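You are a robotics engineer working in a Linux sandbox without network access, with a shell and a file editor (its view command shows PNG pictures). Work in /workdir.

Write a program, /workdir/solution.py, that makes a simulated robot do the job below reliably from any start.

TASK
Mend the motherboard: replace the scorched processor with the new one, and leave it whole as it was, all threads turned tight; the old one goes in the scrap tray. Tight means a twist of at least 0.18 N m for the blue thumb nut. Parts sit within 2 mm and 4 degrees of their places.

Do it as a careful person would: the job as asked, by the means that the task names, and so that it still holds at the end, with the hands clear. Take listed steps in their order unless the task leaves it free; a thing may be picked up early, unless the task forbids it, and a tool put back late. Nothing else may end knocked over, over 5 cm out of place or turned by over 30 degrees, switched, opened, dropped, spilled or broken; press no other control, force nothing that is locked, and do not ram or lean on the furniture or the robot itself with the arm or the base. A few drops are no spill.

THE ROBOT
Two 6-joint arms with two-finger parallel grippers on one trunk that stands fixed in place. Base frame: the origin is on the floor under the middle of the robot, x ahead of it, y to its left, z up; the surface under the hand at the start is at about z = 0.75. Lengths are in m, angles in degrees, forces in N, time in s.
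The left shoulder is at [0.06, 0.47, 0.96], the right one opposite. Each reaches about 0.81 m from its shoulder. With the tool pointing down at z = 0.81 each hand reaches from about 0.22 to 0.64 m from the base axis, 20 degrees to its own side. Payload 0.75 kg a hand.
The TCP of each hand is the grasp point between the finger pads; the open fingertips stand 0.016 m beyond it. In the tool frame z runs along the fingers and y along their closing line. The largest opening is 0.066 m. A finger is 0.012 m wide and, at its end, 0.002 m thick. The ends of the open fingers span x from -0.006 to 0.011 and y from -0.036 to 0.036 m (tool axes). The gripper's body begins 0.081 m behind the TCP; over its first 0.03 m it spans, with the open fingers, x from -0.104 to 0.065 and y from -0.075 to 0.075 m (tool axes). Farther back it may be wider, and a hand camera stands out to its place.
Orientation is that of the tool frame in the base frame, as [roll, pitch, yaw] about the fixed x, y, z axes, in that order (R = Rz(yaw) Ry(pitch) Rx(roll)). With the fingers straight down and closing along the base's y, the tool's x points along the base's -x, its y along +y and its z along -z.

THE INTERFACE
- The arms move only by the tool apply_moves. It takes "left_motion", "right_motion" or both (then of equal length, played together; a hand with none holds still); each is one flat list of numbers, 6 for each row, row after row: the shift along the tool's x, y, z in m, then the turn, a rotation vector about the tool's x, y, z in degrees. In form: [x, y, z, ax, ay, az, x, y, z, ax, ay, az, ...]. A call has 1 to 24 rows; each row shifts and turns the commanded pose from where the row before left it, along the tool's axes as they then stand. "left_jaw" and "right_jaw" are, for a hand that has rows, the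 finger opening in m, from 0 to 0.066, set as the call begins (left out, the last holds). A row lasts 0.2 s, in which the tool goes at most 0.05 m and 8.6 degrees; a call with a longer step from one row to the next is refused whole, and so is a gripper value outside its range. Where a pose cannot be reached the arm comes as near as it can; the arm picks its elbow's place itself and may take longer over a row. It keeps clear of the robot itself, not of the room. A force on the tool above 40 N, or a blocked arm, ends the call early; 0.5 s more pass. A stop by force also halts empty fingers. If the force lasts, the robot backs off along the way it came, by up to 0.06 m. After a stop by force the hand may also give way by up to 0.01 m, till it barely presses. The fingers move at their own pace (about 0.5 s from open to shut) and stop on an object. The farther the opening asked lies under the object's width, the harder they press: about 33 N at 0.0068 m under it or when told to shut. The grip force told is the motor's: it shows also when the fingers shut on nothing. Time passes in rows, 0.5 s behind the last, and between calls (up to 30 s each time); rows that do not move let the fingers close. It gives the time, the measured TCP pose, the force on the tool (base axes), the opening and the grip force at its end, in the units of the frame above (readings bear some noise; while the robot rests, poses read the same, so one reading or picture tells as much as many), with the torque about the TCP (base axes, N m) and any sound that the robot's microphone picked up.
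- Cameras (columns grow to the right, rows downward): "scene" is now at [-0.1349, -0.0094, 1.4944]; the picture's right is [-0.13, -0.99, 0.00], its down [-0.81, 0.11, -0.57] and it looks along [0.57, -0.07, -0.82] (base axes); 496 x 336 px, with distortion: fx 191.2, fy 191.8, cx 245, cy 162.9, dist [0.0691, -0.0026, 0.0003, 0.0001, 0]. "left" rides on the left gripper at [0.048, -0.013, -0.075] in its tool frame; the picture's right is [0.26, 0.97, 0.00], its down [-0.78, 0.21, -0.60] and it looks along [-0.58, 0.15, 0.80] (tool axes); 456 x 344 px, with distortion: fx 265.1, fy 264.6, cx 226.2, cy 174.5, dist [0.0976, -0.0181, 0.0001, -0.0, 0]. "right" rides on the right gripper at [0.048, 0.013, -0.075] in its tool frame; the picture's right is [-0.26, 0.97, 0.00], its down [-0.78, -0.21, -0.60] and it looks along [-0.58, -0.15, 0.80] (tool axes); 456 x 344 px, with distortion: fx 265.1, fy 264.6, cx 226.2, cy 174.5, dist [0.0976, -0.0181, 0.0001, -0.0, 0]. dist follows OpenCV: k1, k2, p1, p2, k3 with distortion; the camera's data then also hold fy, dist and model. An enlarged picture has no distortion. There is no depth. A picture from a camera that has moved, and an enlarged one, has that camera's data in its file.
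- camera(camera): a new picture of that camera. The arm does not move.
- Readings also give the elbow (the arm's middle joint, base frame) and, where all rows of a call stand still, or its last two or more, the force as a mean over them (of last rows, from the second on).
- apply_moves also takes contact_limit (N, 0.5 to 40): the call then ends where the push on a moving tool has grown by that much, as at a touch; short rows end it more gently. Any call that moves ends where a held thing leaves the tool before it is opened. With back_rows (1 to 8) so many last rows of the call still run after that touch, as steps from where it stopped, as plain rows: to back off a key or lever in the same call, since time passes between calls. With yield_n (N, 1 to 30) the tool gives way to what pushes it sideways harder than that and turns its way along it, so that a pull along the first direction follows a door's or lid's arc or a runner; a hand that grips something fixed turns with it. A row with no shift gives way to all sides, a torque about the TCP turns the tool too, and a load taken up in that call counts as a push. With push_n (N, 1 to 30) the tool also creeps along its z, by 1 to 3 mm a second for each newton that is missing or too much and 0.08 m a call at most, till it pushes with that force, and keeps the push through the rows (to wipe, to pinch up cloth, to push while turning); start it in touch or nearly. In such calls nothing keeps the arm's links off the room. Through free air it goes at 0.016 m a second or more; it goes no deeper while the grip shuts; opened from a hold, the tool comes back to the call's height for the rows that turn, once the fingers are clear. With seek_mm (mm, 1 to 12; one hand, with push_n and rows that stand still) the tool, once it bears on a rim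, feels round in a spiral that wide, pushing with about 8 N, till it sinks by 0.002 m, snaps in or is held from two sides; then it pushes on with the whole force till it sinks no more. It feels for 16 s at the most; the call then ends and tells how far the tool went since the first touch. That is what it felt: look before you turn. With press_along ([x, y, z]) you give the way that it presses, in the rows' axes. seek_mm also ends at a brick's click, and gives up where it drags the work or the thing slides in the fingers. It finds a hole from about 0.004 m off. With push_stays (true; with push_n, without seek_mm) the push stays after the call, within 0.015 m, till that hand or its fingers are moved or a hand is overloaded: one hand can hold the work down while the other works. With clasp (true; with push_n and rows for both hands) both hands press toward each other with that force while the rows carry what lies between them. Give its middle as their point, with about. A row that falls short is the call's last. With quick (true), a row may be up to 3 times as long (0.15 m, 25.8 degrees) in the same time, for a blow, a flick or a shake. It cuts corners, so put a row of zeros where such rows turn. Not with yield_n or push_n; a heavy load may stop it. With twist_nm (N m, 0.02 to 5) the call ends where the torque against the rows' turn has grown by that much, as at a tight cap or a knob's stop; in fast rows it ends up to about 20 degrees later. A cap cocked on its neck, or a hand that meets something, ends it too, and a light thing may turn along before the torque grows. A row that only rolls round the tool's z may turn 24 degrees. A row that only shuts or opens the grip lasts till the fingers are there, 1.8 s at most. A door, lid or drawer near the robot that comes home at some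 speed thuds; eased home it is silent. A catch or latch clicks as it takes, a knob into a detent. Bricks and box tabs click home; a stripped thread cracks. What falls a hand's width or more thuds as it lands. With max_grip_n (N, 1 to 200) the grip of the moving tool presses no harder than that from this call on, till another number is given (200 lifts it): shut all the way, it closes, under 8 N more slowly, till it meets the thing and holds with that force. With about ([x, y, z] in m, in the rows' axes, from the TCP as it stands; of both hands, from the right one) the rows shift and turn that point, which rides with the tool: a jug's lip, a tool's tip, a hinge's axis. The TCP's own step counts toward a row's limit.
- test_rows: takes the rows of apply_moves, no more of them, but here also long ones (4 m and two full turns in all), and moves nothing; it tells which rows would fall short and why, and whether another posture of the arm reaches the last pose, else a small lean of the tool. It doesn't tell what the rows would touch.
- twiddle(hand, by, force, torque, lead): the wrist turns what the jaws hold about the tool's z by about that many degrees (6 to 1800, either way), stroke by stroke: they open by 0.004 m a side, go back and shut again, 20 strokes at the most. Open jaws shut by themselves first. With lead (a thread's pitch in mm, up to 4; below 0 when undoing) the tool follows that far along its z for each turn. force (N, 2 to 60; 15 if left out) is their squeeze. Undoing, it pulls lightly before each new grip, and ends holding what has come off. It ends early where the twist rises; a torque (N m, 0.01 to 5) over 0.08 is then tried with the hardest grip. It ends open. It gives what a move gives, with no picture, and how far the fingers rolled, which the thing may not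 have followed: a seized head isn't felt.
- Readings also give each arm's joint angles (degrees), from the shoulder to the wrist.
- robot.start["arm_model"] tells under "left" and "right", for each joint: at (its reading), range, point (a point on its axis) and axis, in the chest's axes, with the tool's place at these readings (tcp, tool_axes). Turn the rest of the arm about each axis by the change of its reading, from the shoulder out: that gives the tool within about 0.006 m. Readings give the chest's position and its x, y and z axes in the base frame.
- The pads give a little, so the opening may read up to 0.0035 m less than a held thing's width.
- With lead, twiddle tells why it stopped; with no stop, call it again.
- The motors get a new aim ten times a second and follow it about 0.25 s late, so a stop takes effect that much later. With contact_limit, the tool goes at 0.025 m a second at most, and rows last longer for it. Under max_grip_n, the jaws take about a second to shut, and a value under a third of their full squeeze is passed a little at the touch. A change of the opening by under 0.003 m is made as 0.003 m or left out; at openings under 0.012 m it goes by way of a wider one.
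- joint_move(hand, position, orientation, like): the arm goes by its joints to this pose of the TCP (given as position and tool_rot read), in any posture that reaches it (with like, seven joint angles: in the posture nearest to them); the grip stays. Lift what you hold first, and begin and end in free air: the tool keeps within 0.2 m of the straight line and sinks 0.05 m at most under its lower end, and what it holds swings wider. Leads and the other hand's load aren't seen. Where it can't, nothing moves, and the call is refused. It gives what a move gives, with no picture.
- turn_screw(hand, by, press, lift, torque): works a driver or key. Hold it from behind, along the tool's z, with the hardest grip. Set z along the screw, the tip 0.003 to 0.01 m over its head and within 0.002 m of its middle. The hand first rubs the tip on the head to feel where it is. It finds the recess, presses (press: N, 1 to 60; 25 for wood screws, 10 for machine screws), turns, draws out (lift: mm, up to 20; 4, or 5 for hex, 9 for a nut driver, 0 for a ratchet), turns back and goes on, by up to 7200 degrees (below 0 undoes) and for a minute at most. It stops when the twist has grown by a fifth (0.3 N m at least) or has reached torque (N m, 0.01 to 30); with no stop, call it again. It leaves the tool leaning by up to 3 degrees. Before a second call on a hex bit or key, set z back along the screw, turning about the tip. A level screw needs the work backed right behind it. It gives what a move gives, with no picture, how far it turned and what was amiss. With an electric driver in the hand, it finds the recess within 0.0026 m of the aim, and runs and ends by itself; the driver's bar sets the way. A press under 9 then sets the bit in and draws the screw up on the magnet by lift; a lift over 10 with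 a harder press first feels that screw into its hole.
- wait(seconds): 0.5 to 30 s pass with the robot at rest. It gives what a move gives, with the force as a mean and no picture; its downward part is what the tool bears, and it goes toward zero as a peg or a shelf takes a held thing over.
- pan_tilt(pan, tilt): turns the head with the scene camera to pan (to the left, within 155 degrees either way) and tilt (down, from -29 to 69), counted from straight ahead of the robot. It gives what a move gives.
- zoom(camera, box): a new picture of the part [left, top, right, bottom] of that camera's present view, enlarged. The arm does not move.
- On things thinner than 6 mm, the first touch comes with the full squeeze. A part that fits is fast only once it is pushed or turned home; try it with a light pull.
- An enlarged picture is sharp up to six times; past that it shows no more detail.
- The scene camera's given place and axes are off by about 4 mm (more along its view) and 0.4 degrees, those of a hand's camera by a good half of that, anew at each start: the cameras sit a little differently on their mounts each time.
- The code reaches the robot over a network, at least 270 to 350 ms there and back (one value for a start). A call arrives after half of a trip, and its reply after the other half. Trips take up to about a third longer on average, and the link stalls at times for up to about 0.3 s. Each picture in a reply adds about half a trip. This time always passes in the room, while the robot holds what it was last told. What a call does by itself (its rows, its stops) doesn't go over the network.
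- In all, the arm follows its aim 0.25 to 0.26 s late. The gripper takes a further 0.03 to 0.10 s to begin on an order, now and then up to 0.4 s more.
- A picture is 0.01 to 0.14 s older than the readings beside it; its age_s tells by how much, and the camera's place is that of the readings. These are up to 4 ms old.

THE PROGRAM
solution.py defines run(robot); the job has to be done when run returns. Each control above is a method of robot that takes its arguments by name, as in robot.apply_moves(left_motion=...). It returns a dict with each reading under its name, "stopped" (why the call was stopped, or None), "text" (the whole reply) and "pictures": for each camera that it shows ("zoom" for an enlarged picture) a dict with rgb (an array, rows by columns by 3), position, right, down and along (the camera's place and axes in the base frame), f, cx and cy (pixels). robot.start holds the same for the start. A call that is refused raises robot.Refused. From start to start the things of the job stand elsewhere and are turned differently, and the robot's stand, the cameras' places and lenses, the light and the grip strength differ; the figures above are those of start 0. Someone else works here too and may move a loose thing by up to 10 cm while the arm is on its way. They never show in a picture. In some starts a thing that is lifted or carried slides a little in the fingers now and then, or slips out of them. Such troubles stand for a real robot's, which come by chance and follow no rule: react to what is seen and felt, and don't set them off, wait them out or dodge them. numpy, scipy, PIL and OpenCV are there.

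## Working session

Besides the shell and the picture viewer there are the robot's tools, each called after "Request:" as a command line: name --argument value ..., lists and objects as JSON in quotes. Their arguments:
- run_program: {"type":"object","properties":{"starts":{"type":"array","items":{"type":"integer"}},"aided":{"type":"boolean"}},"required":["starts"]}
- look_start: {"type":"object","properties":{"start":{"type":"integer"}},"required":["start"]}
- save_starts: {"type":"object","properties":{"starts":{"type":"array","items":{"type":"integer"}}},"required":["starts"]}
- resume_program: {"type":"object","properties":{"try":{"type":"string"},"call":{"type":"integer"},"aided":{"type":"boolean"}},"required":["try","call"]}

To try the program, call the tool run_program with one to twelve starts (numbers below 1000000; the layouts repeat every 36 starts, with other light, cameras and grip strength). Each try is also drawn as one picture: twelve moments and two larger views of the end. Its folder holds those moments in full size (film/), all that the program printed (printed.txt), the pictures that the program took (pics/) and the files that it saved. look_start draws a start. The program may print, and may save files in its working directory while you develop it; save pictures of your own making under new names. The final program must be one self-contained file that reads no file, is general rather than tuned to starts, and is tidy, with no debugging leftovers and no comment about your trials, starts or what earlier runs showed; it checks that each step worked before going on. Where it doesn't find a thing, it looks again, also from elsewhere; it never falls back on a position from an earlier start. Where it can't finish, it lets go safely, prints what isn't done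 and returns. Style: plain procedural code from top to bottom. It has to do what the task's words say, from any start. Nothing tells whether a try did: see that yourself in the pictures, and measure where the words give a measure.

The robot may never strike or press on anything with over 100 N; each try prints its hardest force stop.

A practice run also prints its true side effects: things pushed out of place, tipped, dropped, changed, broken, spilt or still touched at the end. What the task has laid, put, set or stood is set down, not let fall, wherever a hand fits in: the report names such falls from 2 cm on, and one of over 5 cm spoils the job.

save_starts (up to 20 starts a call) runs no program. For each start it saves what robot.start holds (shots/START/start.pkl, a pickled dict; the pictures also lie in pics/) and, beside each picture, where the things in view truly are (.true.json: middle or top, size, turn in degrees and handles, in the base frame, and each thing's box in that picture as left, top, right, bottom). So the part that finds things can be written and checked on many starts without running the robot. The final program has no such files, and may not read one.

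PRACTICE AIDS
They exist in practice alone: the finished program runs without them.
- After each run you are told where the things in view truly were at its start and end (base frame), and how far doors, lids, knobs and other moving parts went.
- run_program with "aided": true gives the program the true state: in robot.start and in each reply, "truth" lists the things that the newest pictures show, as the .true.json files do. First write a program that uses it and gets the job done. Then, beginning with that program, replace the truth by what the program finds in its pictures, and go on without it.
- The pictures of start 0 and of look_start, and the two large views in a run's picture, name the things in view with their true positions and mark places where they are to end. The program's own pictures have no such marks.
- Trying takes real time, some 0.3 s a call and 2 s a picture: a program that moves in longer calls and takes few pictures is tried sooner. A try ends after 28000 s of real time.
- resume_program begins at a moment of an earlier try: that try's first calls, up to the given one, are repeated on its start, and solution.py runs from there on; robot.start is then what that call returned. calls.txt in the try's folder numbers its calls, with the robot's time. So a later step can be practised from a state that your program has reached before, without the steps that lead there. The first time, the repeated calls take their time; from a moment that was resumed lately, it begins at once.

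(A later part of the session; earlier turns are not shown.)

```bash
cd /workdir && cat src/c_arm.py
```

```text
# ---------------------------------------------------------------- the arms

# A joint rests beyond its command by its sag, give or take its friction; both grow with the arm's reach.
SAG = np.radians([[0, -0.22, 0.4, 0, 0, 0], [0, 2.7, 0, 0, 0, 0]])
FRICTION = np.radians([[0.13, 0.05, 0.38, 0.12, 0.16, 0.11], [0, 1.62, 0, 0, 0, 0]])
TRIM_LIMIT = np.radians([0.2, 0.9, 0.4, 0.25, 0.3, 0.3])
TRIM_GAIN = np.array([0.4, 0.6, 0.15, 0.3, 0.3, 0.4])
PLUMB = 1.18 * DEG  # the lean that puts the wrist right over the fingertips
CARRY_Z = 0.84


def new_arm(world, name):
    start = world["robot"].start
    model, chest = start["arm_model"][name], np.array(start["chest position"])
    home = pose(chest + model["tcp"])
    home[:3, :3] = Rotation.from_matrix(np.transpose(model["tool_axes"])).as_matrix()
    axes = np.array(model["axis"])[REAL_JOINTS]
    arm = dict(name=name, robot=world["robot"], home=home @ TIPS, axes=axes / norm(axes, axis=1)[:, None],
               pivots=np.array(model["point"])[REAL_JOINTS] + chest,
               home_joints=np.radians(model["at"])[REAL_JOINTS], limits=np.radians(model["range"])[REAL_JOINTS],
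               error=(np.zeros(6), 0.0), trim=np.zeros((2, 6)), adrift=True)
    take_readings(arm, start)
    arm["aim"] = arm["read"]
    return arm


def take_readings(arm, reply):
    name = arm["name"]
    arm["read"] = pose(reply[name + "_position"],
                       Rotation.from_euler("xyz", reply[name + "_tool_rot"], degrees=True).as_rotvec()) @ TIPS
    joints = np.radians(reply[name + "_joint angles"])[REAL_JOINTS]
    T, J = forward(arm, joints)
    noise = np.diag([0.03] * 3 + [2.0] * 3)
    arm["joints"] = joints + J.T @ np.linalg.solve(J @ J.T + noise, gap(T, arm["read"]))
    arm["opening"] = reply[name + "_grip_width"]
    arm["reply"] = reply
    odd(reply)  # trace(


def forward(arm, joints):
    """The tool's pose and the Jacobian at these joint angles."""
    T, axes, pivots = np.eye(4), [], []
    for axis, pivot, angle in zip(arm["axes"], arm["pivots"], joints - arm["home_joints"]):
        axes.append(T[:3, :3] @ axis)
        pivots.append(transform(T, pivot))
        turn = pose(turn=axis * angle)
        turn[:3, 3] = pivot - turn[:3, :3] @ pivot
        T = T @ turn
    T = T @ arm["home"]
    return T, np.vstack([np.cross(axes, T[:3, 3] - pivots).T, np.transpose(axes)])


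def joints_for(arm, T, joints):
    """The joint angles, near the given ones, that bring the tool to T."""
    for _ in range(12):
        now, J = forward(arm, joints)
        step = J.T @ np.linalg.solve(J @ J.T + 1e-5 * np.eye(6), gap(now, T))
        joints = joints + np.clip(step, -0.3, 0.3)
        if norm(step) < 1e-4:
            break
    return joints


def bearing(arm, point):
    away = np.asarray(point)[:2] - arm["pivots"][1, :2]
    return np.arctan2(away[1], away[0])


def distance(arm, points):
    return norm(np.asarray(points)[..., :2] - arm["pivots"][1, :2], axis=-1)


def wrist_at(arm, T):
    return transform(T @ inv(arm["home"]), arm["pivots"][4])


def stretch(arm, T):
    """Distance from shoulder to wrist with the tool truly at T."""
    return norm(wrist_at(arm, as_read(arm, T)) - arm["pivots"][1])


def roll_of(arm, T):
    return wrap(heading_of(T) - bearing(arm, T[:3, 3]))


def anchor(arm):
    """Rows count from the commanded pose, which is known again after a move by the joints."""
    T = raised(arm["aim"], 0.004)
    angles = Rotation.from_matrix(T[:3, :3]).as_euler("xyz", degrees=True)
    try:
        take_readings(arm, arm["robot"].joint_move(hand=arm["name"], position=(T @ inv(TIPS))[:3, 3].tolist(),
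                                                   orientation=angles.tolist()))
    except arm["robot"].Refused:
        return
    arm["adrift"] = bool(arm["reply"]["stopped"])
    arm["aim"] = arm["read"] if arm["adrift"] else T


def misreading(arm, point):
    """What has to be added to a reading near this point to give the true tool pose."""
    error, where = arm["error"]
    swing = level((0, 0, 0), bearing(arm, point) - where)
    return np.r_[error[:3], swing[:3, :3] @ error[3:]]


def tool(arm):
    return nudged(arm["read"], misreading(arm, arm["read"][:3, 3]))


def as_read(arm, T):
    return nudged(T, -misreading(arm, T[:3, 3]))


def line_to(start, end, stride=0.03, swing=7 * DEG):
    way = gap(start, end)
    count = int(max(norm(way[:3]) / stride, norm(way[3:]) / swing)) + 1
    return [nudged(start, way * (k + 1) / count) for k in range(count)]


def send(arm, poses, jaw=None, **options):
    """Command the poses in turn; returns why the arm stopped early, or None."""
    name, swing = arm["name"], (24 if "quick" in options else 8.3) * DEG
    aims = [aim for last, T in zip([arm["aim"]] + poses, poses) for aim in line_to(last, T, 0.04, swing)]
    for first in range(0, len(aims), 24):
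        rows = []
        for aim in aims[first:first + 24]:
            step = TIPS @ inv(arm["aim"]) @ aim @ inv(TIPS)
            shift, turn = step[:3, 3].round(4), (turn_of(step) / DEG).round(2)  # as the robot rounds them
            rows += [*shift, *turn]
            arm["aim"] = arm["aim"] @ inv(TIPS) @ pose(shift, turn * DEG) @ TIPS
        if jaw is not None:
            options[name + "_jaw"] = float(jaw)
        take_readings(arm, arm["robot"].apply_moves(**{name + "_motion": [float(x) for x in rows]}, **options))
        if arm["reply"]["stopped"]:
            arm.update(aim=arm["read"], adrift=True)
            return arm["reply"]["stopped"]
    return None


def set_jaw(arm, opening, rows=3, **options):
    return send(arm, [arm["aim"]] * rows, jaw=opening, **options)


def travel(arm, target):
    """Go through free air to a true pose, turning the way that the wrist's stops allow."""
    if arm["adrift"]:
        anchor(arm)
    arm["trim"] = arm["trim"] / 2
    ends = [arm["aim"], raised(as_read(arm, target), 0.003 + 0.06 * distance(arm, target[:3, 3]) ** 2)]
    rolls = [roll_of(arm, T) for T in ends]
    tilts = [pose(T[:3, 3]) @ inv(level(T[:3, 3], heading_of(T))) @ T for T in ends]
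    way, path = gap(*tilts), []
    sweep = abs(rolls[1] - rolls[0]) + abs(bearing(arm, ends[1][:3, 3]) - bearing(arm, ends[0][:3, 3]))
    count = int(max(norm(way[:3]) / 0.03, (sweep + norm(way[3:])) / (6.5 * DEG))) + 1
    for share in np.arange(1, count + 1) / count:
        T = nudged(tilts[0], way * share)
        path.append(nudged(T, [0, 0, 0, 0, 0, bearing(arm, T[:3, 3]) + rolls[0] + share * (rolls[1] - rolls[0])]))
    return send(arm, path)


def drive(arm, goals, free=True, **options):
    """Lead the joints through the goals, each commanded ahead by its friction, and let them rest at the last."""
    reach = np.array([1, distance(arm, wrist_at(arm, arm["read"]))])
    lag = reach @ SAG + np.outer([1, -1], reach @ FRICTION) + arm["trim"]
    way, commands = np.zeros(6), []
    for last, goal in zip([arm["joints"]] + goals, goals):
        way = np.where(np.abs(goal - last) > 0.02 * DEG, np.sign(goal - last), way)
        commands.append(goal - lag.mean(0) + way * (lag[0] - lag[1]) / 2)
    commands += [commands[-1]] * 2 + [goals[-1] - lag.mean(0)]
    stopped = send(arm, [forward(arm, joints)[0] for joints in commands], **options)
    if free and not stopped:
        trim = arm["trim"] + TRIM_GAIN * np.array([way < 0, way > 0]) * (arm["joints"] - goals[-1])
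        arm["trim"] = np.clip(trim, -TRIM_LIMIT, TRIM_LIMIT)
    return stopped


def follow(arm, path, **options):
    goals = [arm["joints"]]
    for T in path:
        goals.append(joints_for(arm, as_read(arm, T), goals[-1]))
    return drive(arm, goals[1:], **options)


def fine_step(arm, target):
    """The turn of shoulder and wrist that gives the target's place and heading; the tool tilts a little."""
    step = np.zeros(6)
    J = forward(arm, arm["joints"])[1]
    step[[1, 3, 4, 5]] = np.linalg.solve(J[[0, 1, 2, 5]][:, [1, 3, 4, 5]], gap(tool(arm), target)[[0, 1, 2, 5]])
    return step


def steer(arm, target, within=0.001, rounds=4):
    """Bring the tool to a near target; the wrist makes the finest shifts."""
    for _ in range(rounds):
        miss = gap(tool(arm), target)
        if (np.abs(miss) > [0.003, 0.003, 0.005, DEG, DEG, 3 * DEG]).any():
            follow(arm, line_to(tool(arm), target, 0.008))
        else:
            step = fine_step(arm, target)
            step[1] *= abs(miss[2]) > max(within, 0.0012)
            if norm(step * [0, 1, 0, 0.21, 0.21, 0.06]) < within:
                return
            drive(arm, [arm["joints"] + step])
        trace("steer", gap(tool(arm), target), fine_step(arm, target)[3:] * 210, arm["reply"]["time_s"])
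        if arm["reply"]["stopped"]:
            return


def dip(arm, depth):
    """The turn of the shoulder that lowers the tool so far; against a stop, each mm gives about 0.6 N."""
    return np.eye(6)[1] * -depth / forward(arm, arm["joints"])[1][2, 1]


def probe(arm, depth):
    """Try gently to go down (or up) so far, without pushing sideways; returns how far the tool went."""
    height = arm["read"][2, 3]
    drive(arm, [arm["joints"] + dip(arm, depth * share) for share in (0.5, 1)], free=False)
    trace("probe %.1f -> %.1f" % (depth * 1e3, (height - arm["read"][2, 3]) * 1e3), tool(arm)[:3, 3] * 1e3)
    return height - arm["read"][2, 3]


def over(arm, target, height):
    """The pose from which a dip of the shoulder alone leads to the target."""
    away = target[:3, 3] - arm["pivots"][1]
    return pose(height * np.r_[-away[:2] * away[2] / (away[:2] @ away[:2]), 1]) @ target


def touch_down(arm):
    return any(probe(arm, 0.005) < 0.0012 for _ in range(24))


def holds(arm):
    return arm["reply"][arm["name"] + "_grip_force"] > 5 and arm["opening"] > 0.003


def let_go(arm):
    probe(arm, 0)
    set_jaw(arm, min(arm["opening"] + 0.01, 0.066))


def rise(arm, height=CARRY_Z):
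    start = tool(arm)
    low = raised(start, 0.012)
    high = raised(start, max(height - start[2, 3], 0.016))
    return follow(arm, line_to(start, low, 0.004) + line_to(low, high, 0.015))


def strain(arm, T):
    """How awkward a pose is: the elbow should stay bent, the tool upright, the wrist off its stop,
    the camera clear of the robot's base and the gripper's body clear of the leaflet."""
    roll = abs(roll_of(arm, T))
    camera, nose = transform(T, [(0.044, 0, -0.09), (-0.108, 0, -0.1)])[:, 0]
    excess = [(stretch(arm, T) - 0.57) / 0.005, (np.pi - tilt_of(T)) / (5 * DEG),
              (0.235 - camera) / 0.005, (nose - 0.62) / 0.02, (roll - 150 * DEG) / DEG]
    return roll + (np.maximum(excess, 0) ** 2).sum()


def park(arm):
    home = hand_down((0.25, 0.55 * np.sign(arm["pivots"][1, 1]), 1.03), 0)
    if holds(arm):
        touch_down(arm)
        let_go(arm)
    if tool(arm)[2, 3] < CARRY_Z - 0.015:
        rise(arm)
    if norm(gap(tool(arm), home)[:3]) > 0.04:
        travel(arm, home)
        arm["adrift"] = True


def finger_edges(opening):
    """Points on the fingers' outlines as the hand camera sees them, their directions and outsides."""
    parts = []
    for s in (-1, 1):
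        far, near = (np.array([x, s * opening / 2, 0]) for x in (-0.00485, 0.00485))
        back = near + [0, s * 0.0023, 0]
        for a, b, out in ((far, near, (0, -s, 0)), (far, far + [-0.0105, s * 0.0029, -0.03], (0, -s, 0)),
                          (back, back + [0.0061, s * 0.0127, -0.03], (1, 0, 0))):
            points, directions = polyline([a, b], norm(b - a) / 12, 0.001)
            parts.append(np.hstack([points, directions, np.tile(out, (len(points), 1))]))
    return np.split(np.vstack(parts), 3, axis=1)


def finger_solids(opening, grow=0.0):
    return [np.array([[x + np.sign(x) * grow, s * (opening / 2 + y), z]
                      for xs, ys, z in (((-0.005, 0.005), (-grow, 0.0023 + grow), grow),
                                        ((-0.023, 0.017), (0.004 - grow, 0.027 + grow), -0.058))
                      for x in xs for y in ys]) for s in (-1, 1)]


def calibrate_camera(arm):
    """Find where the hand camera sits on the gripper from the outlines of the fingers."""
    views = []
    for opening in (0.04, 0.066):
        set_jaw(arm, opening)
        pic = arm["robot"].camera(camera=arm["name"])["pictures"][arm["name"]]
        views.append((pic, finger_edges(arm["opening"])))
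    mount = stated = inv(arm["read"]) @ stated_pose(pic)
    for reach in (30, 14, 5, 2):
        matches = []
        for pic, (points, directions, outward) in views:
            pixels, normals = edge_normals(pic, mount, points, directions, outward)
            found, strength = find_edges(-np.log(grey(pic) + 20), pixels, normals, reach)
            good = strength > 0.2
            matches.append((pic, points[good], found[good], normals[good]))

        def misses(T):
            return np.concatenate([((project(p, T, x) - u) * n).sum(1) for p, x, u, n in matches]) / 0.3

        mount = solve_pose(misses, mount, stated, [0.004] * 3 + [0.2 * DEG] * 3)
    arm["mount"], arm["stated"] = mount, stated
    return (np.abs(misses(mount)) < 2).sum() > 115


def hand_view(arm, pic):
    return dict(pic=pic, cam=tool(arm) @ arm["mount"],
                hidden=hull_mask(pic, arm["mount"], finger_solids(arm["opening"], 0.0006)))


def close_up(arm, points):
    return hand_view(arm, enlarged(arm["robot"], arm["name"], arm["whole"], tool(arm) @ arm["mount"], points))


def look(world, arm, search=False):
    """A hand picture and the camera's pose; tells whether the board was seen well enough to fix it."""
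    pic = arm["whole"] = arm["robot"].camera(camera=arm["name"])["pictures"][arm["name"]]
    view = hand_view(arm, pic)
    cam = camera_from_board(world, view, search)
    view["fixed"] = cam is not None
    if view["fixed"]:
        trace("look", view["count"], gap(tool(arm), cam @ inv(arm["mount"])))
        arm["error"] = gap(arm["read"], cam @ inv(arm["mount"])), bearing(arm, arm["read"][:3, 3])
        view["cam"] = cam
    keep(arm, view, world)
    return view


def find_hand(world, arm):
    """Look at the board from above until the arm's true pose is known."""
    for height, turn in ((0.88, 0), (0.92, 0.4), (0.86, -0.4), (0.9, 0)):
        board = world["board"]
        ahead, back = bearing(arm, board[:3, 3]), max(distance(arm, board[:3, 3]) - 0.53, 0.04)
        travel(arm, hand_down(board[:3, 3] + [-back * np.cos(ahead), -back * np.sin(ahead), height], ahead + turn))
        set_jaw(arm, 0.066, 1)
        fixed = look(world, arm, True)["fixed"]
        park(arm)
        track_board(world)
        if fixed and apart(board, world["board"]) < 0.002:
            arm["usual"] = arm["error"]
            return
    raise RuntimeError("the %s hand cannot make out the board" % arm["name"])
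```

```bash
cd /workdir && cat src/d_things.py
```

```text
# ---------------------------------------------------------------- the parts in pictures

# Each part's frame has its origin in the middle of its underside.
NUT_RADIUS, NUT_HEIGHT, NUT_COLLAR, NUT_BORE = 0.01255, 0.015, 0.004, 0.0033
CHIP_BASE, CHIP_HEIGHT, CHIP_RIM = 0.0011, 0.0047, 0.002
CHIP_OUTLINE = [(-0.0157, -0.01875), (0.0225, -0.01875), (0.0225, 0.01875), (-0.0225, 0.01875), (-0.0225, -0.01195)]
CHIP_LID = [(-0.0125, -0.0172), (0.0201, -0.0172), (0.0201, 0.0172), (-0.0201, 0.0172), (-0.0201, -0.0096)]
CHIP_MARK = [(-0.0106, -0.014), (-0.0091, -0.0058), (-0.01725, -0.0071)]
SINK_HEIGHT, STRAP_TOP, FIN_PITCH = 0.035, 0.007, 0.00391


def outline(corners, z, spacing=0.002, trim=0.001):
    """Points of a level, anticlockwise polygon, its direction at each, and the way out."""
    points, directions = polyline([(*corner, z) for corner in [*corners, corners[0]]], spacing, trim)
    return np.stack([points, directions, np.cross(directions, (0, 0, 1))], 1)


def rectangle(x, y, z):
    return outline([(-x, -y), (x, -y), (x, y), (-x, y)], z)


def circle(radius, z, count):
    angles = np.arange(count) * 2 * np.pi / count
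    out = np.column_stack([np.cos(angles), np.sin(angles), np.zeros(count)])
    return np.stack([radius * out + (0, 0, z), np.cross((0, 0, 1), out), out], 1)


def facing(edges, eye):
    """How far outside each edge the eye is for each metre that it is above it."""
    return ((eye - edges[:, 0]) * edges[:, 2]).sum(1) / np.maximum(eye[2] - edges[:, 0, 2], 1e-3)


def silhouette(top, depth, eye):
    edges = top.copy()
    edges[facing(top, eye) > 0, 0, 2] -= depth
    return edges


def layer(view, name):
    """The picture as one number a pixel, high where it has the named quality."""
    if name not in view:
        r, g, b = cv2.split(cv2.GaussianBlur(view["pic"]["rgb"].astype(np.float32), (0, 0), 0.6))
        view.update(grey=grey(view["pic"]), fins=np.log(g + 20), dark=-np.log(b + 20), pale=0.5 * np.log(r + 20),
                    blue=(b - 0.5 * (r + g)) / 70,
                    green=2 * (g - np.maximum(r, b)) / (g + 40), yellow=(np.minimum(r, g) - b) / (r + 40),
                    metal=2 * (r - b) / (b + 30), red=(r - np.maximum(g, b)) / (r + 40))
    return view[name]


def nut_edges(eye):
    """For a part seen from `eye`: layers of the picture, each with the edges across which it falls."""
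    return [("blue", silhouette(circle(NUT_RADIUS, NUT_HEIGHT, 60), NUT_HEIGHT - NUT_COLLAR, eye)),
            ("dark", circle(NUT_BORE, NUT_HEIGHT, 20))]


def chip_edges(eye):
    base, lid = outline(CHIP_OUTLINE, CHIP_BASE), outline(CHIP_LID, CHIP_HEIGHT)
    slope = CHIP_RIM / (CHIP_HEIGHT - CHIP_BASE)
    lid[:, 0, 2] = CHIP_BASE + CHIP_RIM / np.maximum(facing(lid, eye), slope)  # the lid's side mirrors the rim
    return [("green", silhouette(base[facing(base, eye) > -0.85 * slope], CHIP_BASE, eye)), ("pale", lid),
            ("yellow", outline(CHIP_MARK, CHIP_HEIGHT, 0.0016, 0.0015))]


def sink_edges(eye):
    strap = silhouette(rectangle(0.077, 0.013, STRAP_TOP), 0.003, eye)
    sights = strap[:, 0] + (eye - strap[:, 0]) / norm(eye) * np.linspace(0, 0.06, 20)[:, None, None]
    strap = strap[~(np.abs(sights) < [0.033, 0.03, SINK_HEIGHT + 0.002]).all(2).any(0)]
    fin = outline([(-0.0007, -0.027), (0.0007, -0.027), (0.0007, 0.027), (-0.0007, 0.027)], SINK_HEIGHT, 0.012, 0.0007)
    fins = np.vstack([fin + np.outer([1, 0, 0], [(k - 7.5) * FIN_PITCH, 0, 0]) for k in range(16)])
    rim = np.abs(fins[:, 0, :2] * fins[:, 2, :2]).max(1) > np.where(fins[:, 2, 0], 0.0295, 0)
    far = rim & (facing(fins, eye) < 0)
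    return [("metal", np.vstack([strap, fins[far]])), ("fins", fins[~rim & (np.abs(fins[:, 0, 1]) < 0.025)])]


def match_edges(view, name, pixels, normals, reach):
    """The edges of one layer near the pixels; colour is blurred, so they snap to edges of brightness."""
    found, strength = find_edges(layer(view, name), pixels, normals, reach)
    (down, fall), (up, climb) = (find_edges(layer(view, "grey"), found, s * normals, 1.5) for s in (1, -1))
    sharp = np.where((fall > climb)[:, None], down, up)
    return np.where((np.maximum(fall, climb) > 12)[:, None], sharp, found), strength > 0.07


def fit_part(view, edges_of, guess, spread, reach=0.004):
    """The pose near the guess at which the part's edges match the picture, and the share that match."""
    pic, cam, T = view["pic"], view["cam"], guess
    scale = pic["f"] / norm(guess[:3, 3] - cam[:3, 3])
    noise = max(0.4, 0.0001 * scale)
    seen = np.ones(pic["rgb"].shape[:2], np.float32) - view["hidden"]
    for share in (1, 0.5, 0.25, 0, 0):
        matches, count, local = [], 0, inv(T) @ cam
        for name, edges in edges_of(local[:3, 3]):
            if len(edges) and (name != "fins" or share < 0.5):
                pixels, normals = edge_normals(pic, local, *edges.transpose(1, 0, 2))
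                found, clear = match_edges(view, name, pixels, normals, max(share * reach * scale, 5 * noise))
                free = sample(seen, np.array([pixels, found])).min(0) > 0.99
                count += free.sum()
                matches.append(np.hstack([edges[:, 0], found, normals])[free & clear])
        points, found, normals = np.split(np.vstack(matches), [3, 5], axis=1)
        if len(points) < 12:
            return guess, 0.0

        def misses(U):
            return ((project(pic, inv(U) @ cam, points) - found) * normals).sum(1) / noise

        T = solve_pose(misses, T, guess, spread)
    view.setdefault("drawn", []).append((project(pic, inv(T) @ cam, points), found))  # trace(
    return T, (np.abs(misses(T)) < 2.5).sum() / max(count, 40)


def nut_guesses(view, near):
    middles = find_blue(view["pic"], view["cam"], near[2] + 0.0095)
    return [level(middle - [0, 0, 0.0095], 0) for middle in sorted(middles, key=lambda middle: norm(middle - near))]


def chip_guesses(view, near):
    """Poses about the yellow marks at which a processor's rim covers much green, the likeliest first."""
    pic, cam, guesses = view["pic"], view["cam"], []
    scale = pic["f"] / norm(near - cam[:3, 3])
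    green = np.exp(-(cv2.distanceTransform(np.uint8(layer(view, "green") < 0.1), cv2.DIST_L2, 3) / scale / 0.0015) ** 2)
    rim = outline(CHIP_OUTLINE, CHIP_BASE, 0.004)
    mark = np.array([*np.mean(CHIP_MARK, 0), CHIP_HEIGHT])
    rings = [rim[:, 0] + out * rim[:, 2] + [0, 0, up] - mark for out, up in ((-0.001, 0), (-0.007, 0.003), (0.005, 0))]
    heights = [near[2] + CHIP_HEIGHT, *np.arange(0.754, 0.786, 0.006)][:9 if cam[2, 3] < 1.2 else 1]
    nearby = cv2.blur(np.float32(layer(view, "green") > 0.2), (int(0.04 * scale),) * 2)
    marks = [p.mean(0) for p in blobs(layer(view, "yellow") > 0.14, 2e-6 * scale ** 2) if len(p) < 2e-4 * scale ** 2]
    marks.sort(key=lambda pixel: -nearby[int(pixel[1]), int(pixel[0])])
    for tilt, count in ((0, 1), (0.25, 8), (0.5, 10)):
        turns = np.array([pose(turn=tilt * way[2]) @ level((0, 0, 0), yaw)
                          for way in circle(1, 0, count) for yaw in np.arange(0, 360, 6) * DEG])
        shapes = np.einsum("kij,nj->kni", turns[:, :3, :3], np.vstack(rings))
        for pixel in marks[:5]:
            places = [on_plane(pic, cam, pixel, z)[0] for z in heights]
            scores = np.array([sample(green, project(pic, cam, shapes + place)).reshape(len(turns), 3, -1).mean(2)
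                               for place in places]) @ [1, -1, -0.5] - 0.1 * tilt
            i, k = np.unravel_index(scores.argmax(), scores.shape)
            guesses.append((scores[i, k], pose(places[i]) @ turns[k] @ pose(-mark)))
    view["scores"] = sorted([g[0] for g in guesses])[::-1]  # trace(
    return [T for score, T in sorted(guesses, key=lambda guess: -guess[0]) if score > 0.13][:6]


def sink_guesses(view, near):
    """The place and turn of the stripes that the fins make."""
    pic, cam, step, half = view["pic"], view["cam"], 0.001, 0.2
    middle = near + [0, 0, SINK_HEIGHT]
    top = from_above(pic, cam, layer(view, "pale"), middle, half, step)
    top = np.clip(top - cv2.GaussianBlur(top, (0, 0), 1.5), -0.08, 0.08)
    dy, dx = np.gradient(top)
    grain = np.hypot(*[cv2.GaussianBlur(m, (0, 0), 18) for m in (dx * dx - dy * dy, 2 * dx * dy)])
    v, u = np.meshgrid(*[np.fft.fftfreq(len(top), step)] * 2, indexing="ij")
    spectrum = np.fft.fft2(top * cv2.circle(np.zeros_like(top), cv2.minMaxLoc(grain)[3], 50, 1, -1))
    power = cv2.GaussianBlur(np.abs(spectrum) ** 2, (0, 0), 1.5) * (np.abs(np.hypot(u, v) * FIN_PITCH - 1) < 0.2)
    wave = np.array([u.flat[power.argmax()], v.flat[power.argmax()]])
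    stripes = np.abs(np.fft.ifft2(spectrum * np.exp(-((u - wave[0]) ** 2 + (v - wave[1]) ** 2) / 50 ** 2)))
    middle = middle + [*blobs(stripes >= 0.4 * stripes.max(), 1)[0].mean(0) * step - half, 0]
    lift = np.clip((cam[2, 3] - middle[2]) * (1 - norm(wave) * FIN_PITCH), TABLE_Z - near[2], 0.03)
    middle = on_plane(pic, cam, project(pic, cam, middle), middle[2] + lift * (cam[2, 3] < 1.2))[0]
    return [level(middle - [0, 0, SINK_HEIGHT], np.arctan2(wave[1], wave[0]))]


def is_scorched(view, T):
    """Whether much of the lid is brown or dark."""
    lid = [[(x, y, CHIP_HEIGHT) for x in np.linspace(-0.017, 0.017, 18) for y in np.linspace(-0.014, 0.014, 15)
            if x + y > -0.012]]
    pixels = project(view["pic"], view["cam"], transform(T, lid))
    light, yellow = (sample(layer(view, name), pixels) for name in ("grey", "yellow"))
    view["burnt"] = np.mean((light < 0.85 * np.percentile(light, 85)) & (yellow > np.percentile(yellow, 15) + 0.08))  # trace(
    return np.mean((light < 0.85 * np.percentile(light, 85)) & (yellow > np.percentile(yellow, 15) + 0.08)) > 0.08


# depth: height of the fingertips in a grip; widths: the opening in a grip across the part's y and x;
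# alike: the turn after which it looks the same; match: the share of its edges that must be found;
# slack: how far from its seat it may seem to be when it is within its guides.
NUT = dict(edges=nut_edges, guesses=nut_guesses, box=(-0.0125, 0.0125, -0.0125, 0.0125, 0, NUT_HEIGHT),
           depth=0.002, widths=(0.0245, 0.0245), alike=DEG, match=0.6)
CHIP = dict(edges=chip_edges, guesses=chip_guesses, box=(-0.0225, 0.0225, -0.019, 0.019, 0, CHIP_HEIGHT),
            depth=-0.001, widths=(0.036, 0.0435), alike=2 * np.pi, match=0.5, slack=0.002)
SINK = dict(edges=sink_edges, guesses=sink_guesses, box=(-0.077, 0.077, -0.027, 0.027, 0, SINK_HEIGHT),
            depth=0.013, widths=(0.0535, 0.0594), alike=np.pi, match=0.55, slack=0.006)


def facing_like(thing, T, yaw):
    """Of the poses in which the thing looks as at T, the one whose turn is nearest to yaw."""
    return T @ level((0, 0, 0), round(wrap(yaw - yaw_of(T)) / thing["alike"]) * thing["alike"])


def is_other(world, thing, view, T):
    """Whether what shows at T is the thing's twin."""
    eye, twin = view["cam"][:3, 3], thing.get("twin")
    if thing["box"] == CHIP["box"]:
        return is_scorched(view, T) != thing["scorched"]
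    if twin is None:
        return False
    sight = T[:3, 3] - eye
    return norm(np.cross(world["things"][twin]["pose"][:3, 3] - eye, sight)) < 0.015 * norm(sight)
```

```bash
cd /workdir && cat src/e_handling.py
```

```text
# ---------------------------------------------------------------- the bench seen from the head

BENCH = (0.22, 0.66, -0.48, 0.48, TABLE_Z, TABLE_Z)
GRID_MIDDLE, GRID_HALF, GRID_STEP = np.array([0.44, 0, TABLE_Z]), 0.48, 0.004


def survey(world, extend=False):
    """With the arms out of the way, note where the board and the tray are and where the mat is bare."""
    for arm in world["arms"]:
        park(arm)
        arm["error"] = arm["usual"]
    track_board(world, extend)
    view = dict(pic=scene_zoom(world, box_points(BENCH)), cam=world["eye"])
    keep(None, view, world)
    reds = blobs(layer(view, "red") > 0.25, 200)
    if reds:
        corners = on_plane(view["pic"], view["cam"], reds[0], TABLE_Z + 0.015)
        world["tray"] = np.array([*cv2.minAreaRect(np.float32(corners[:, :2]))[0], TABLE_Z + 0.004])
    top = from_above(view["pic"], view["cam"], np.float32(view["pic"]["rgb"]), GRID_MIDDLE, GRID_HALF, GRID_STEP)
    places = GRID_MIDDLE[:2] - GRID_HALF + GRID_STEP * np.dstack(np.indices(top.shape[:2])[::-1])
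    inside = ((places > [BENCH[0], BENCH[2]]) & (places < [0.6, BENCH[3]])).all(2)
    light, tint = top[..., 2], (top[..., 2] - top[..., 0]) / (top[..., 2] + 30)
    usual = np.percentile(tint[inside], 60)
    bare = inside & (light > 0.62 * np.median(light[inside])) & (tint > 0.55 * usual) & (tint < usual + 0.15)
    on_board = np.abs(transform(inv(world["board"]), np.dstack([places, light * 0]))[..., :2] - [0, -0.005]) < [0.11, 0.1]
    bare = cv2.medianBlur(np.uint8(bare & ~on_board.all(2)), 3)
    world.update(places=places, room=cv2.distanceTransform(bare, cv2.DIST_L2, 5) * GRID_STEP)


def free_spot(world, thing, grips):
    """A pose on the bare mat that suits all the grips, each given with its arm."""
    places, room, long = world["places"], world["room"], thing["box"] == SINK["box"]
    cost = 10 * norm(places - thing["pose"][:2, 3], axis=2) + (np.maximum(0.285 - places[..., 0], 0) / 0.015) ** 2
    for arm, _ in grips:
        cost += (np.maximum(np.abs(distance(arm, places) - 0.41) - 0.14, 0) / 0.015) ** 2
    if thing["box"] != CHIP["box"]:
        cost += 5 * np.all([distance(arm, places) < 0.66 for arm in world["arms"]], 0)
    options = []
    for yaw in np.arange(0, 360, 15) * DEG:
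        spare = room - thing["box"][3] - 0.022
        for end in (-0.07, 0.07) * long:
            shift = np.round(end * np.array([np.sin(yaw), np.cos(yaw)]) / GRID_STEP).astype(int)
            spare = np.minimum(spare, np.roll(room, shift, (0, 1)) - 0.028)
        total = cost + (np.maximum(0.02 - spare, 0) / 0.012) ** 2 + (np.minimum(spare, 0) / 0.002) ** 2
        T = level([*places.reshape(-1, 2)[total.argmin()], TABLE_Z], yaw)
        options.append((total.min() + sum(strain(arm, T @ grip) for arm, grip in grips), T))
    trace("spot", *min(options, key=lambda option: option[0]))
    return min(options, key=lambda option: option[0])[1]


def sightings(world, thing):
    """Where the head sees something like the thing: round its last place first, then all over the bench."""
    middles = [(x, y) for x in (0.5, 0.32) for y in (0.3, 0.1, -0.1, -0.3)]
    for x, y in [thing["pose"][:2, 3]] + middles:
        for arm in world["arms"]:
            park(arm)
        area = box_points((x - 0.13, x + 0.13, y - 0.15, y + 0.15, TABLE_Z, TABLE_Z))
        view = dict(pic=scene_zoom(world, area), cam=world["eye"], hidden=0)
        keep(None, view, world)
        yield from [T for T in thing["guesses"](view, np.array([x, y, TABLE_Z + 0.008]))
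                    if not is_other(world, thing, view, T)]


# ---------------------------------------------------------------- picking and placing

LEANS = [PLUMB, *(s * lean * DEG for lean in range(4, 27, 3) for s in (1, -1))]


def nearer_arm(world, point):
    return min(world["arms"], key=lambda arm: distance(arm, point))


def make_room(world, arm):
    for other in world["arms"]:
        if other is not arm:
            park(other)


def best_fit(world, thing, view, guesses, spread):
    fits = [fit_part(view, thing["edges"], guess, spread) for guess in guesses]
    fits = [fit for fit in fits if fit[1] > thing["match"] and not is_other(world, thing, view, fit[0])]
    return max(fits, key=lambda fit: fit[1], default=(None, 0.0))


def see(world, arm, thing, view=None):
    """Update the thing's pose from a hand picture, enlarged unless one is given; False if it does not show."""
    guess, spread = thing["pose"], [0.006, 0.006, 0.006, 0.15, 0.15, 0.15]
    view = view or close_up(arm, transform(guess, box_points(thing["box"], 0.007)))
    T, share = best_fit(world, thing, view, [guess], spread)
    if share < 0.8:
        guesses = [facing_like(thing, U, yaw_of(guess)) for U in thing["guesses"](view, guess[:3, 3])]
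        T, share = max((T, share), best_fit(world, thing, view, guesses[:4], spread), key=lambda fit: fit[1])
    keep(arm, view, world)
    trace("see", thing["name"], share, *([] if T is None else [T, "board", inv(world["board"]) @ T, "hand", (inv(tool(arm)) @ T)[:3, 3] * 1e3]))
    if T is not None:
        thing["pose"] = T
    return T is not None


def crowding(view, thing):
    """For a grip across the thing's y and x, how much of the fingers' room is taken by something dark."""
    shares, image = [], layer(view, "grey")
    for turn, half in ((0, thing["box"][3]), (np.pi / 2, thing["box"][1])):
        zone = [[(x, s * (half + y), 0.008) for x in np.linspace(-0.01, 0.01, 9) for y in np.linspace(0.002, 0.014, 7)]
                for s in (-1, 1)]
        pixels = project(view["pic"], view["cam"], transform(thing["pose"] @ level((0, 0, 0), turn), zone))
        dark = sample(image, pixels) < 0.68 * np.median(image[view["hidden"] == 0])
        shares.append(dark.mean())
    trace("crowding", *shares)
    return np.array(shares) - min(shares)


def hover(world, thing, turn=0.0):
    """Bring the nearer hand over the thing's last known place and look for the thing from there."""
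    point = thing["pose"][:3, 3]
    arm = nearer_arm(world, point)
    ahead, back = bearing(arm, point), max(distance(arm, point) - 0.55, 0.01)
    make_room(world, arm)
    travel(arm, hand_down([*point[:2] - back * np.array([np.cos(ahead), np.sin(ahead)]), CARRY_Z], ahead + turn))
    set_jaw(arm, 0.066, 1)
    view = look(world, arm)
    if not see(world, arm, thing, view):
        return False
    on_holder = thing["box"] == CHIP["box"] and not is_on_board(world, thing["pose"])
    thing["crowding"] = crowding(view, thing) * on_holder
    return True


def is_on_board(world, T):
    return (np.abs((inv(world["board"]) @ T)[:2, 3]) < [0.1, 0.09]).all()


def find(world, thing):
    if thing["known"] and hover(world, thing):
        return
    tried = []
    for T in sightings(world, thing):
        if T[0, 3] > 0.24 and all(norm(T[:2, 3] - place) > 0.03 for place in tried):
            tried.append(T[:2, 3])
            thing.update(pose=facing_like(thing, T, yaw_of(thing["pose"])), known=True, failed=np.zeros(2))
            if hover(world, thing) or hover(world, thing, 100 * DEG):
                return
    raise RuntimeError("the %s was not found" % thing["name"])


def grip_on(thing, side, lean):
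    """The tool's pose in the thing's frame, with the camera looking along one of its four sides."""
    return hand_down((0, 0, thing["depth"] + 0.004 * abs(lean)), side * np.pi / 2, lean)


def plan_grip(world, thing, ends, as_it_lies=True):
    """The cost, arm, side and lean of the grip that best suits the thing in all these poses."""
    in_socket = thing["box"] == CHIP["box"] and any(norm((T - world["board"])[:2, 3]) < 0.008 for T in ends)
    hindrance = (300 * thing["crowding"] + 60 * (thing["failed"] - thing["failed"].min())) * as_it_lies
    options = []
    for arm in world["arms"]:
        for side in range(0, 4, 1 + in_socket):
            for lean in LEANS:
                cost = max(strain(arm, T @ grip_on(thing, side, lean)) for T in ends) + (lean / (8 * DEG)) ** 2
                options.append((cost + hindrance[side % 2], arm, side, lean))
    return min(options, key=lambda option: option[0])


def check_hold(world, arm, thing):
    """Whether the thing is in the fingers; measures how it lies there."""
    if np.abs(arm["opening"] - np.array(thing["widths"])).min() > 0.005:
        thing["pose"] = level([*tool(arm)[:2, 3], TABLE_Z + 0.01], yaw_of(thing["pose"]))
        return False
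    thing["pose"] = tool(arm) @ inv(arm["grip"])
    if see(world, arm, thing):
        arm["grip"] = inv(thing["pose"]) @ tool(arm)
    return True


def pick(world, arm, thing, side, lean):
    """Take the thing and lift it; False if it is not where it was or does not come along."""
    grip, clear = grip_on(thing, side, lean), thing["box"][5] - thing["depth"] + 0.012
    trace("PICK", thing["name"], arm["name"], side, lean / DEG)
    make_room(world, arm)
    grasp = thing["pose"] @ grip
    travel(arm, raised(grasp, CARRY_Z - grasp[2, 3]))
    set_jaw(arm, min(thing["widths"][side % 2] + 0.011, 0.066), 1)
    for height in (clear + 0.012, clear):
        steer(arm, thing["pose"] @ pose((0, 0, height)) @ grip, 0.002, 2)
        expected = thing["pose"]
        if is_on_board(world, expected):
            look(world, arm)
        if not see(world, arm, thing) or norm(gap(expected, thing["pose"])[:3]) > 0.015:
            return False
    steer(arm, thing["pose"] @ pose((0, 0, clear - 0.006)) @ grip, 0.001, 2)
    grasp = thing["pose"] @ grip
    if thing["depth"] < 0:
        steer(arm, over(arm, grasp, 0.004), 0.001, 3)
        for _ in range(3):
            left = tool(arm)[2, 3] - grasp[2, 3]
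            if left < 0.0005 or probe(arm, left + 0.001) < 0.0004:
                break
    else:
        steer(arm, grasp, 0.001, 3)
    if not see(world, arm, thing) or norm(gap(tool(arm), thing["pose"] @ grip)[:3]) > 0.0045:
        thing["failed"][side % 2] += 1
        return False
    set_jaw(arm, 0)
    arm["grip"], height = inv(thing["pose"]) @ tool(arm), tool(arm)[2, 3]
    st(arm, world["board"], "shut")  # trace(
    rise(arm, height + 0.018)
    if tool(arm)[2, 3] < height + 0.005:
        let_go(arm)
        return False
    rise(arm)
    return check_hold(world, arm, thing)


def carry(world, arm, thing, target, height, is_there):
    """Bring the held thing to this height over the target; False if it is lost or the target is not there."""
    T, views = target @ arm["grip"], []
    if not travel(arm, raised(T, CARRY_Z - T[2, 3])):
        views.append(look(world, arm))
        steer(arm, raised(T, height + 0.012), 0.003, 1)
        views.append(look(world, arm))
    if not (check_hold(world, arm, thing) and views) or (is_there and not is_there(world, views)):
        return False
    steer(arm, raised(target, height) @ arm["grip"], 0.002, 3)
    return True


def board_is_there(world, views):
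    """Whether the hand's views, or else the head, show the board where it was."""
    if any(view["fixed"] for view in views):
        return True
    view = dict(pic=scene_zoom(world, transform(world["board"], box_points(PCB, 0.004))), cam=world["eye"], hidden=0)
    cam = camera_from_board(world, view, False)
    trace("head check", view["count"], cam is not None and gap(cam, world["eye"]))
    keep(None, view, world)
    middle = transform(world["board"], (0, 0, PCB_Z))
    return cam is not None and norm(on_plane(view["pic"], world["eye"], project(view["pic"], cam, middle), PCB_Z) - middle) < 0.003


def set_down(world, arm, thing, target, is_there=None):
    """Set the held thing on a level surface; True if it was still held when it touched."""
    trace("SET DOWN", thing["name"], target)
    if not carry(world, arm, thing, target, 0.009, is_there):
        return False
    touch_down(arm)
    held = check_hold(world, arm, thing)
    let_go(arm)
    rise(arm)
    thing["failed"] = np.zeros(2)
    return held


def land(world, arm, thing, target):
    """Lower the held thing lightly until it rests, aiming through the target; False if it is lost."""
    steer(arm, over(arm, target @ arm["grip"], 0.0045), 0.0004, 6)
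    probe(arm, tool(arm)[2, 3] - (target @ arm["grip"])[2, 3] + 0.005)
    look(world, arm)
    return check_hold(world, arm, thing)


def aims_round(target):
    return [pose(shift) @ target for shift in [(0, 0, 0)] * 2 + list(circle(0.0012, 0, 5)[:, 0])]


def insert(world, arm, thing, seat, entry):
    """Fit the held thing into its seat, whose guides begin `entry` above it; it stays held if it will not go in."""
    trace("INSERT", thing["name"])
    if not carry(world, arm, thing, seat, entry + 0.008, board_is_there):
        return False
    look(world, arm)
    for target in aims_round(raised(seat, entry - 0.001)):
        if not land(world, arm, thing, target):
            return False
        if thing["pose"][2, 3] < seat[2, 3] + entry - 0.002:
            steer(arm, raised(seat, 0.001) @ arm["grip"], 0.002, 1)
            touch_down(arm)
            if check_hold(world, arm, thing) and thing["pose"][2, 3] < seat[2, 3] + 0.45 * entry:
                let_go(arm)
                rise(arm, seat[2, 3] + thing["box"][5] + 0.01)
                look(world, arm)
                return see(world, arm, thing) and is_seated(thing, seat)
        steer(arm, raised(tool(arm), seat[2, 3] + entry + 0.004 - thing["pose"][2, 3]), 0.001, 1)
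    rise(arm)
    return False


def is_seated(thing, seat):
    miss = gap(seat, facing_like(thing, thing["pose"], yaw_of(seat)))
    highest = transform(thing["pose"], box_points(thing["box"]))[:, 2].max() - thing["box"][5] - seat[2, 3]
    return max(norm(miss[:2]), highest) < thing["slack"] and abs(miss[5]) < 3.5 * DEG


def put_aside(world, arm, thing, *next_grips):
    """Set the held thing on the mat, so that it lies well for the next grips."""
    return set_down(world, arm, thing, free_spot(world, thing, [(arm, arm["grip"]), *next_grips]))


def bring(world, thing, goal, finish):
    """Take the thing to the pose goal() and call finish(arm, pose) there, until that succeeds.

    Where no one grip suits both ends, the thing is set on the mat in between.
    """
    for _ in range(12):
        survey(world)
        find(world, thing)
        target = goal()
        first, whole = plan_grip(world, thing, [thing["pose"]]), plan_grip(world, thing, [thing["pose"], target])
        last = plan_grip(world, thing, [target], False)
        direct = whole[0] < max(first[0], last[0]) + 25
        trace("BRING", thing["name"], whole[0], first[0], last[0], direct)
        _, arm, side, lean = whole if direct else first
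        if pick(world, arm, thing, side, lean) and direct and finish(arm, target):
            return
        if holds(arm):
            put_aside(world, arm, thing, (last[1], grip_on(thing, *last[2:])))
    raise RuntimeError("the %s could not be brought to its place" % thing["name"])
```

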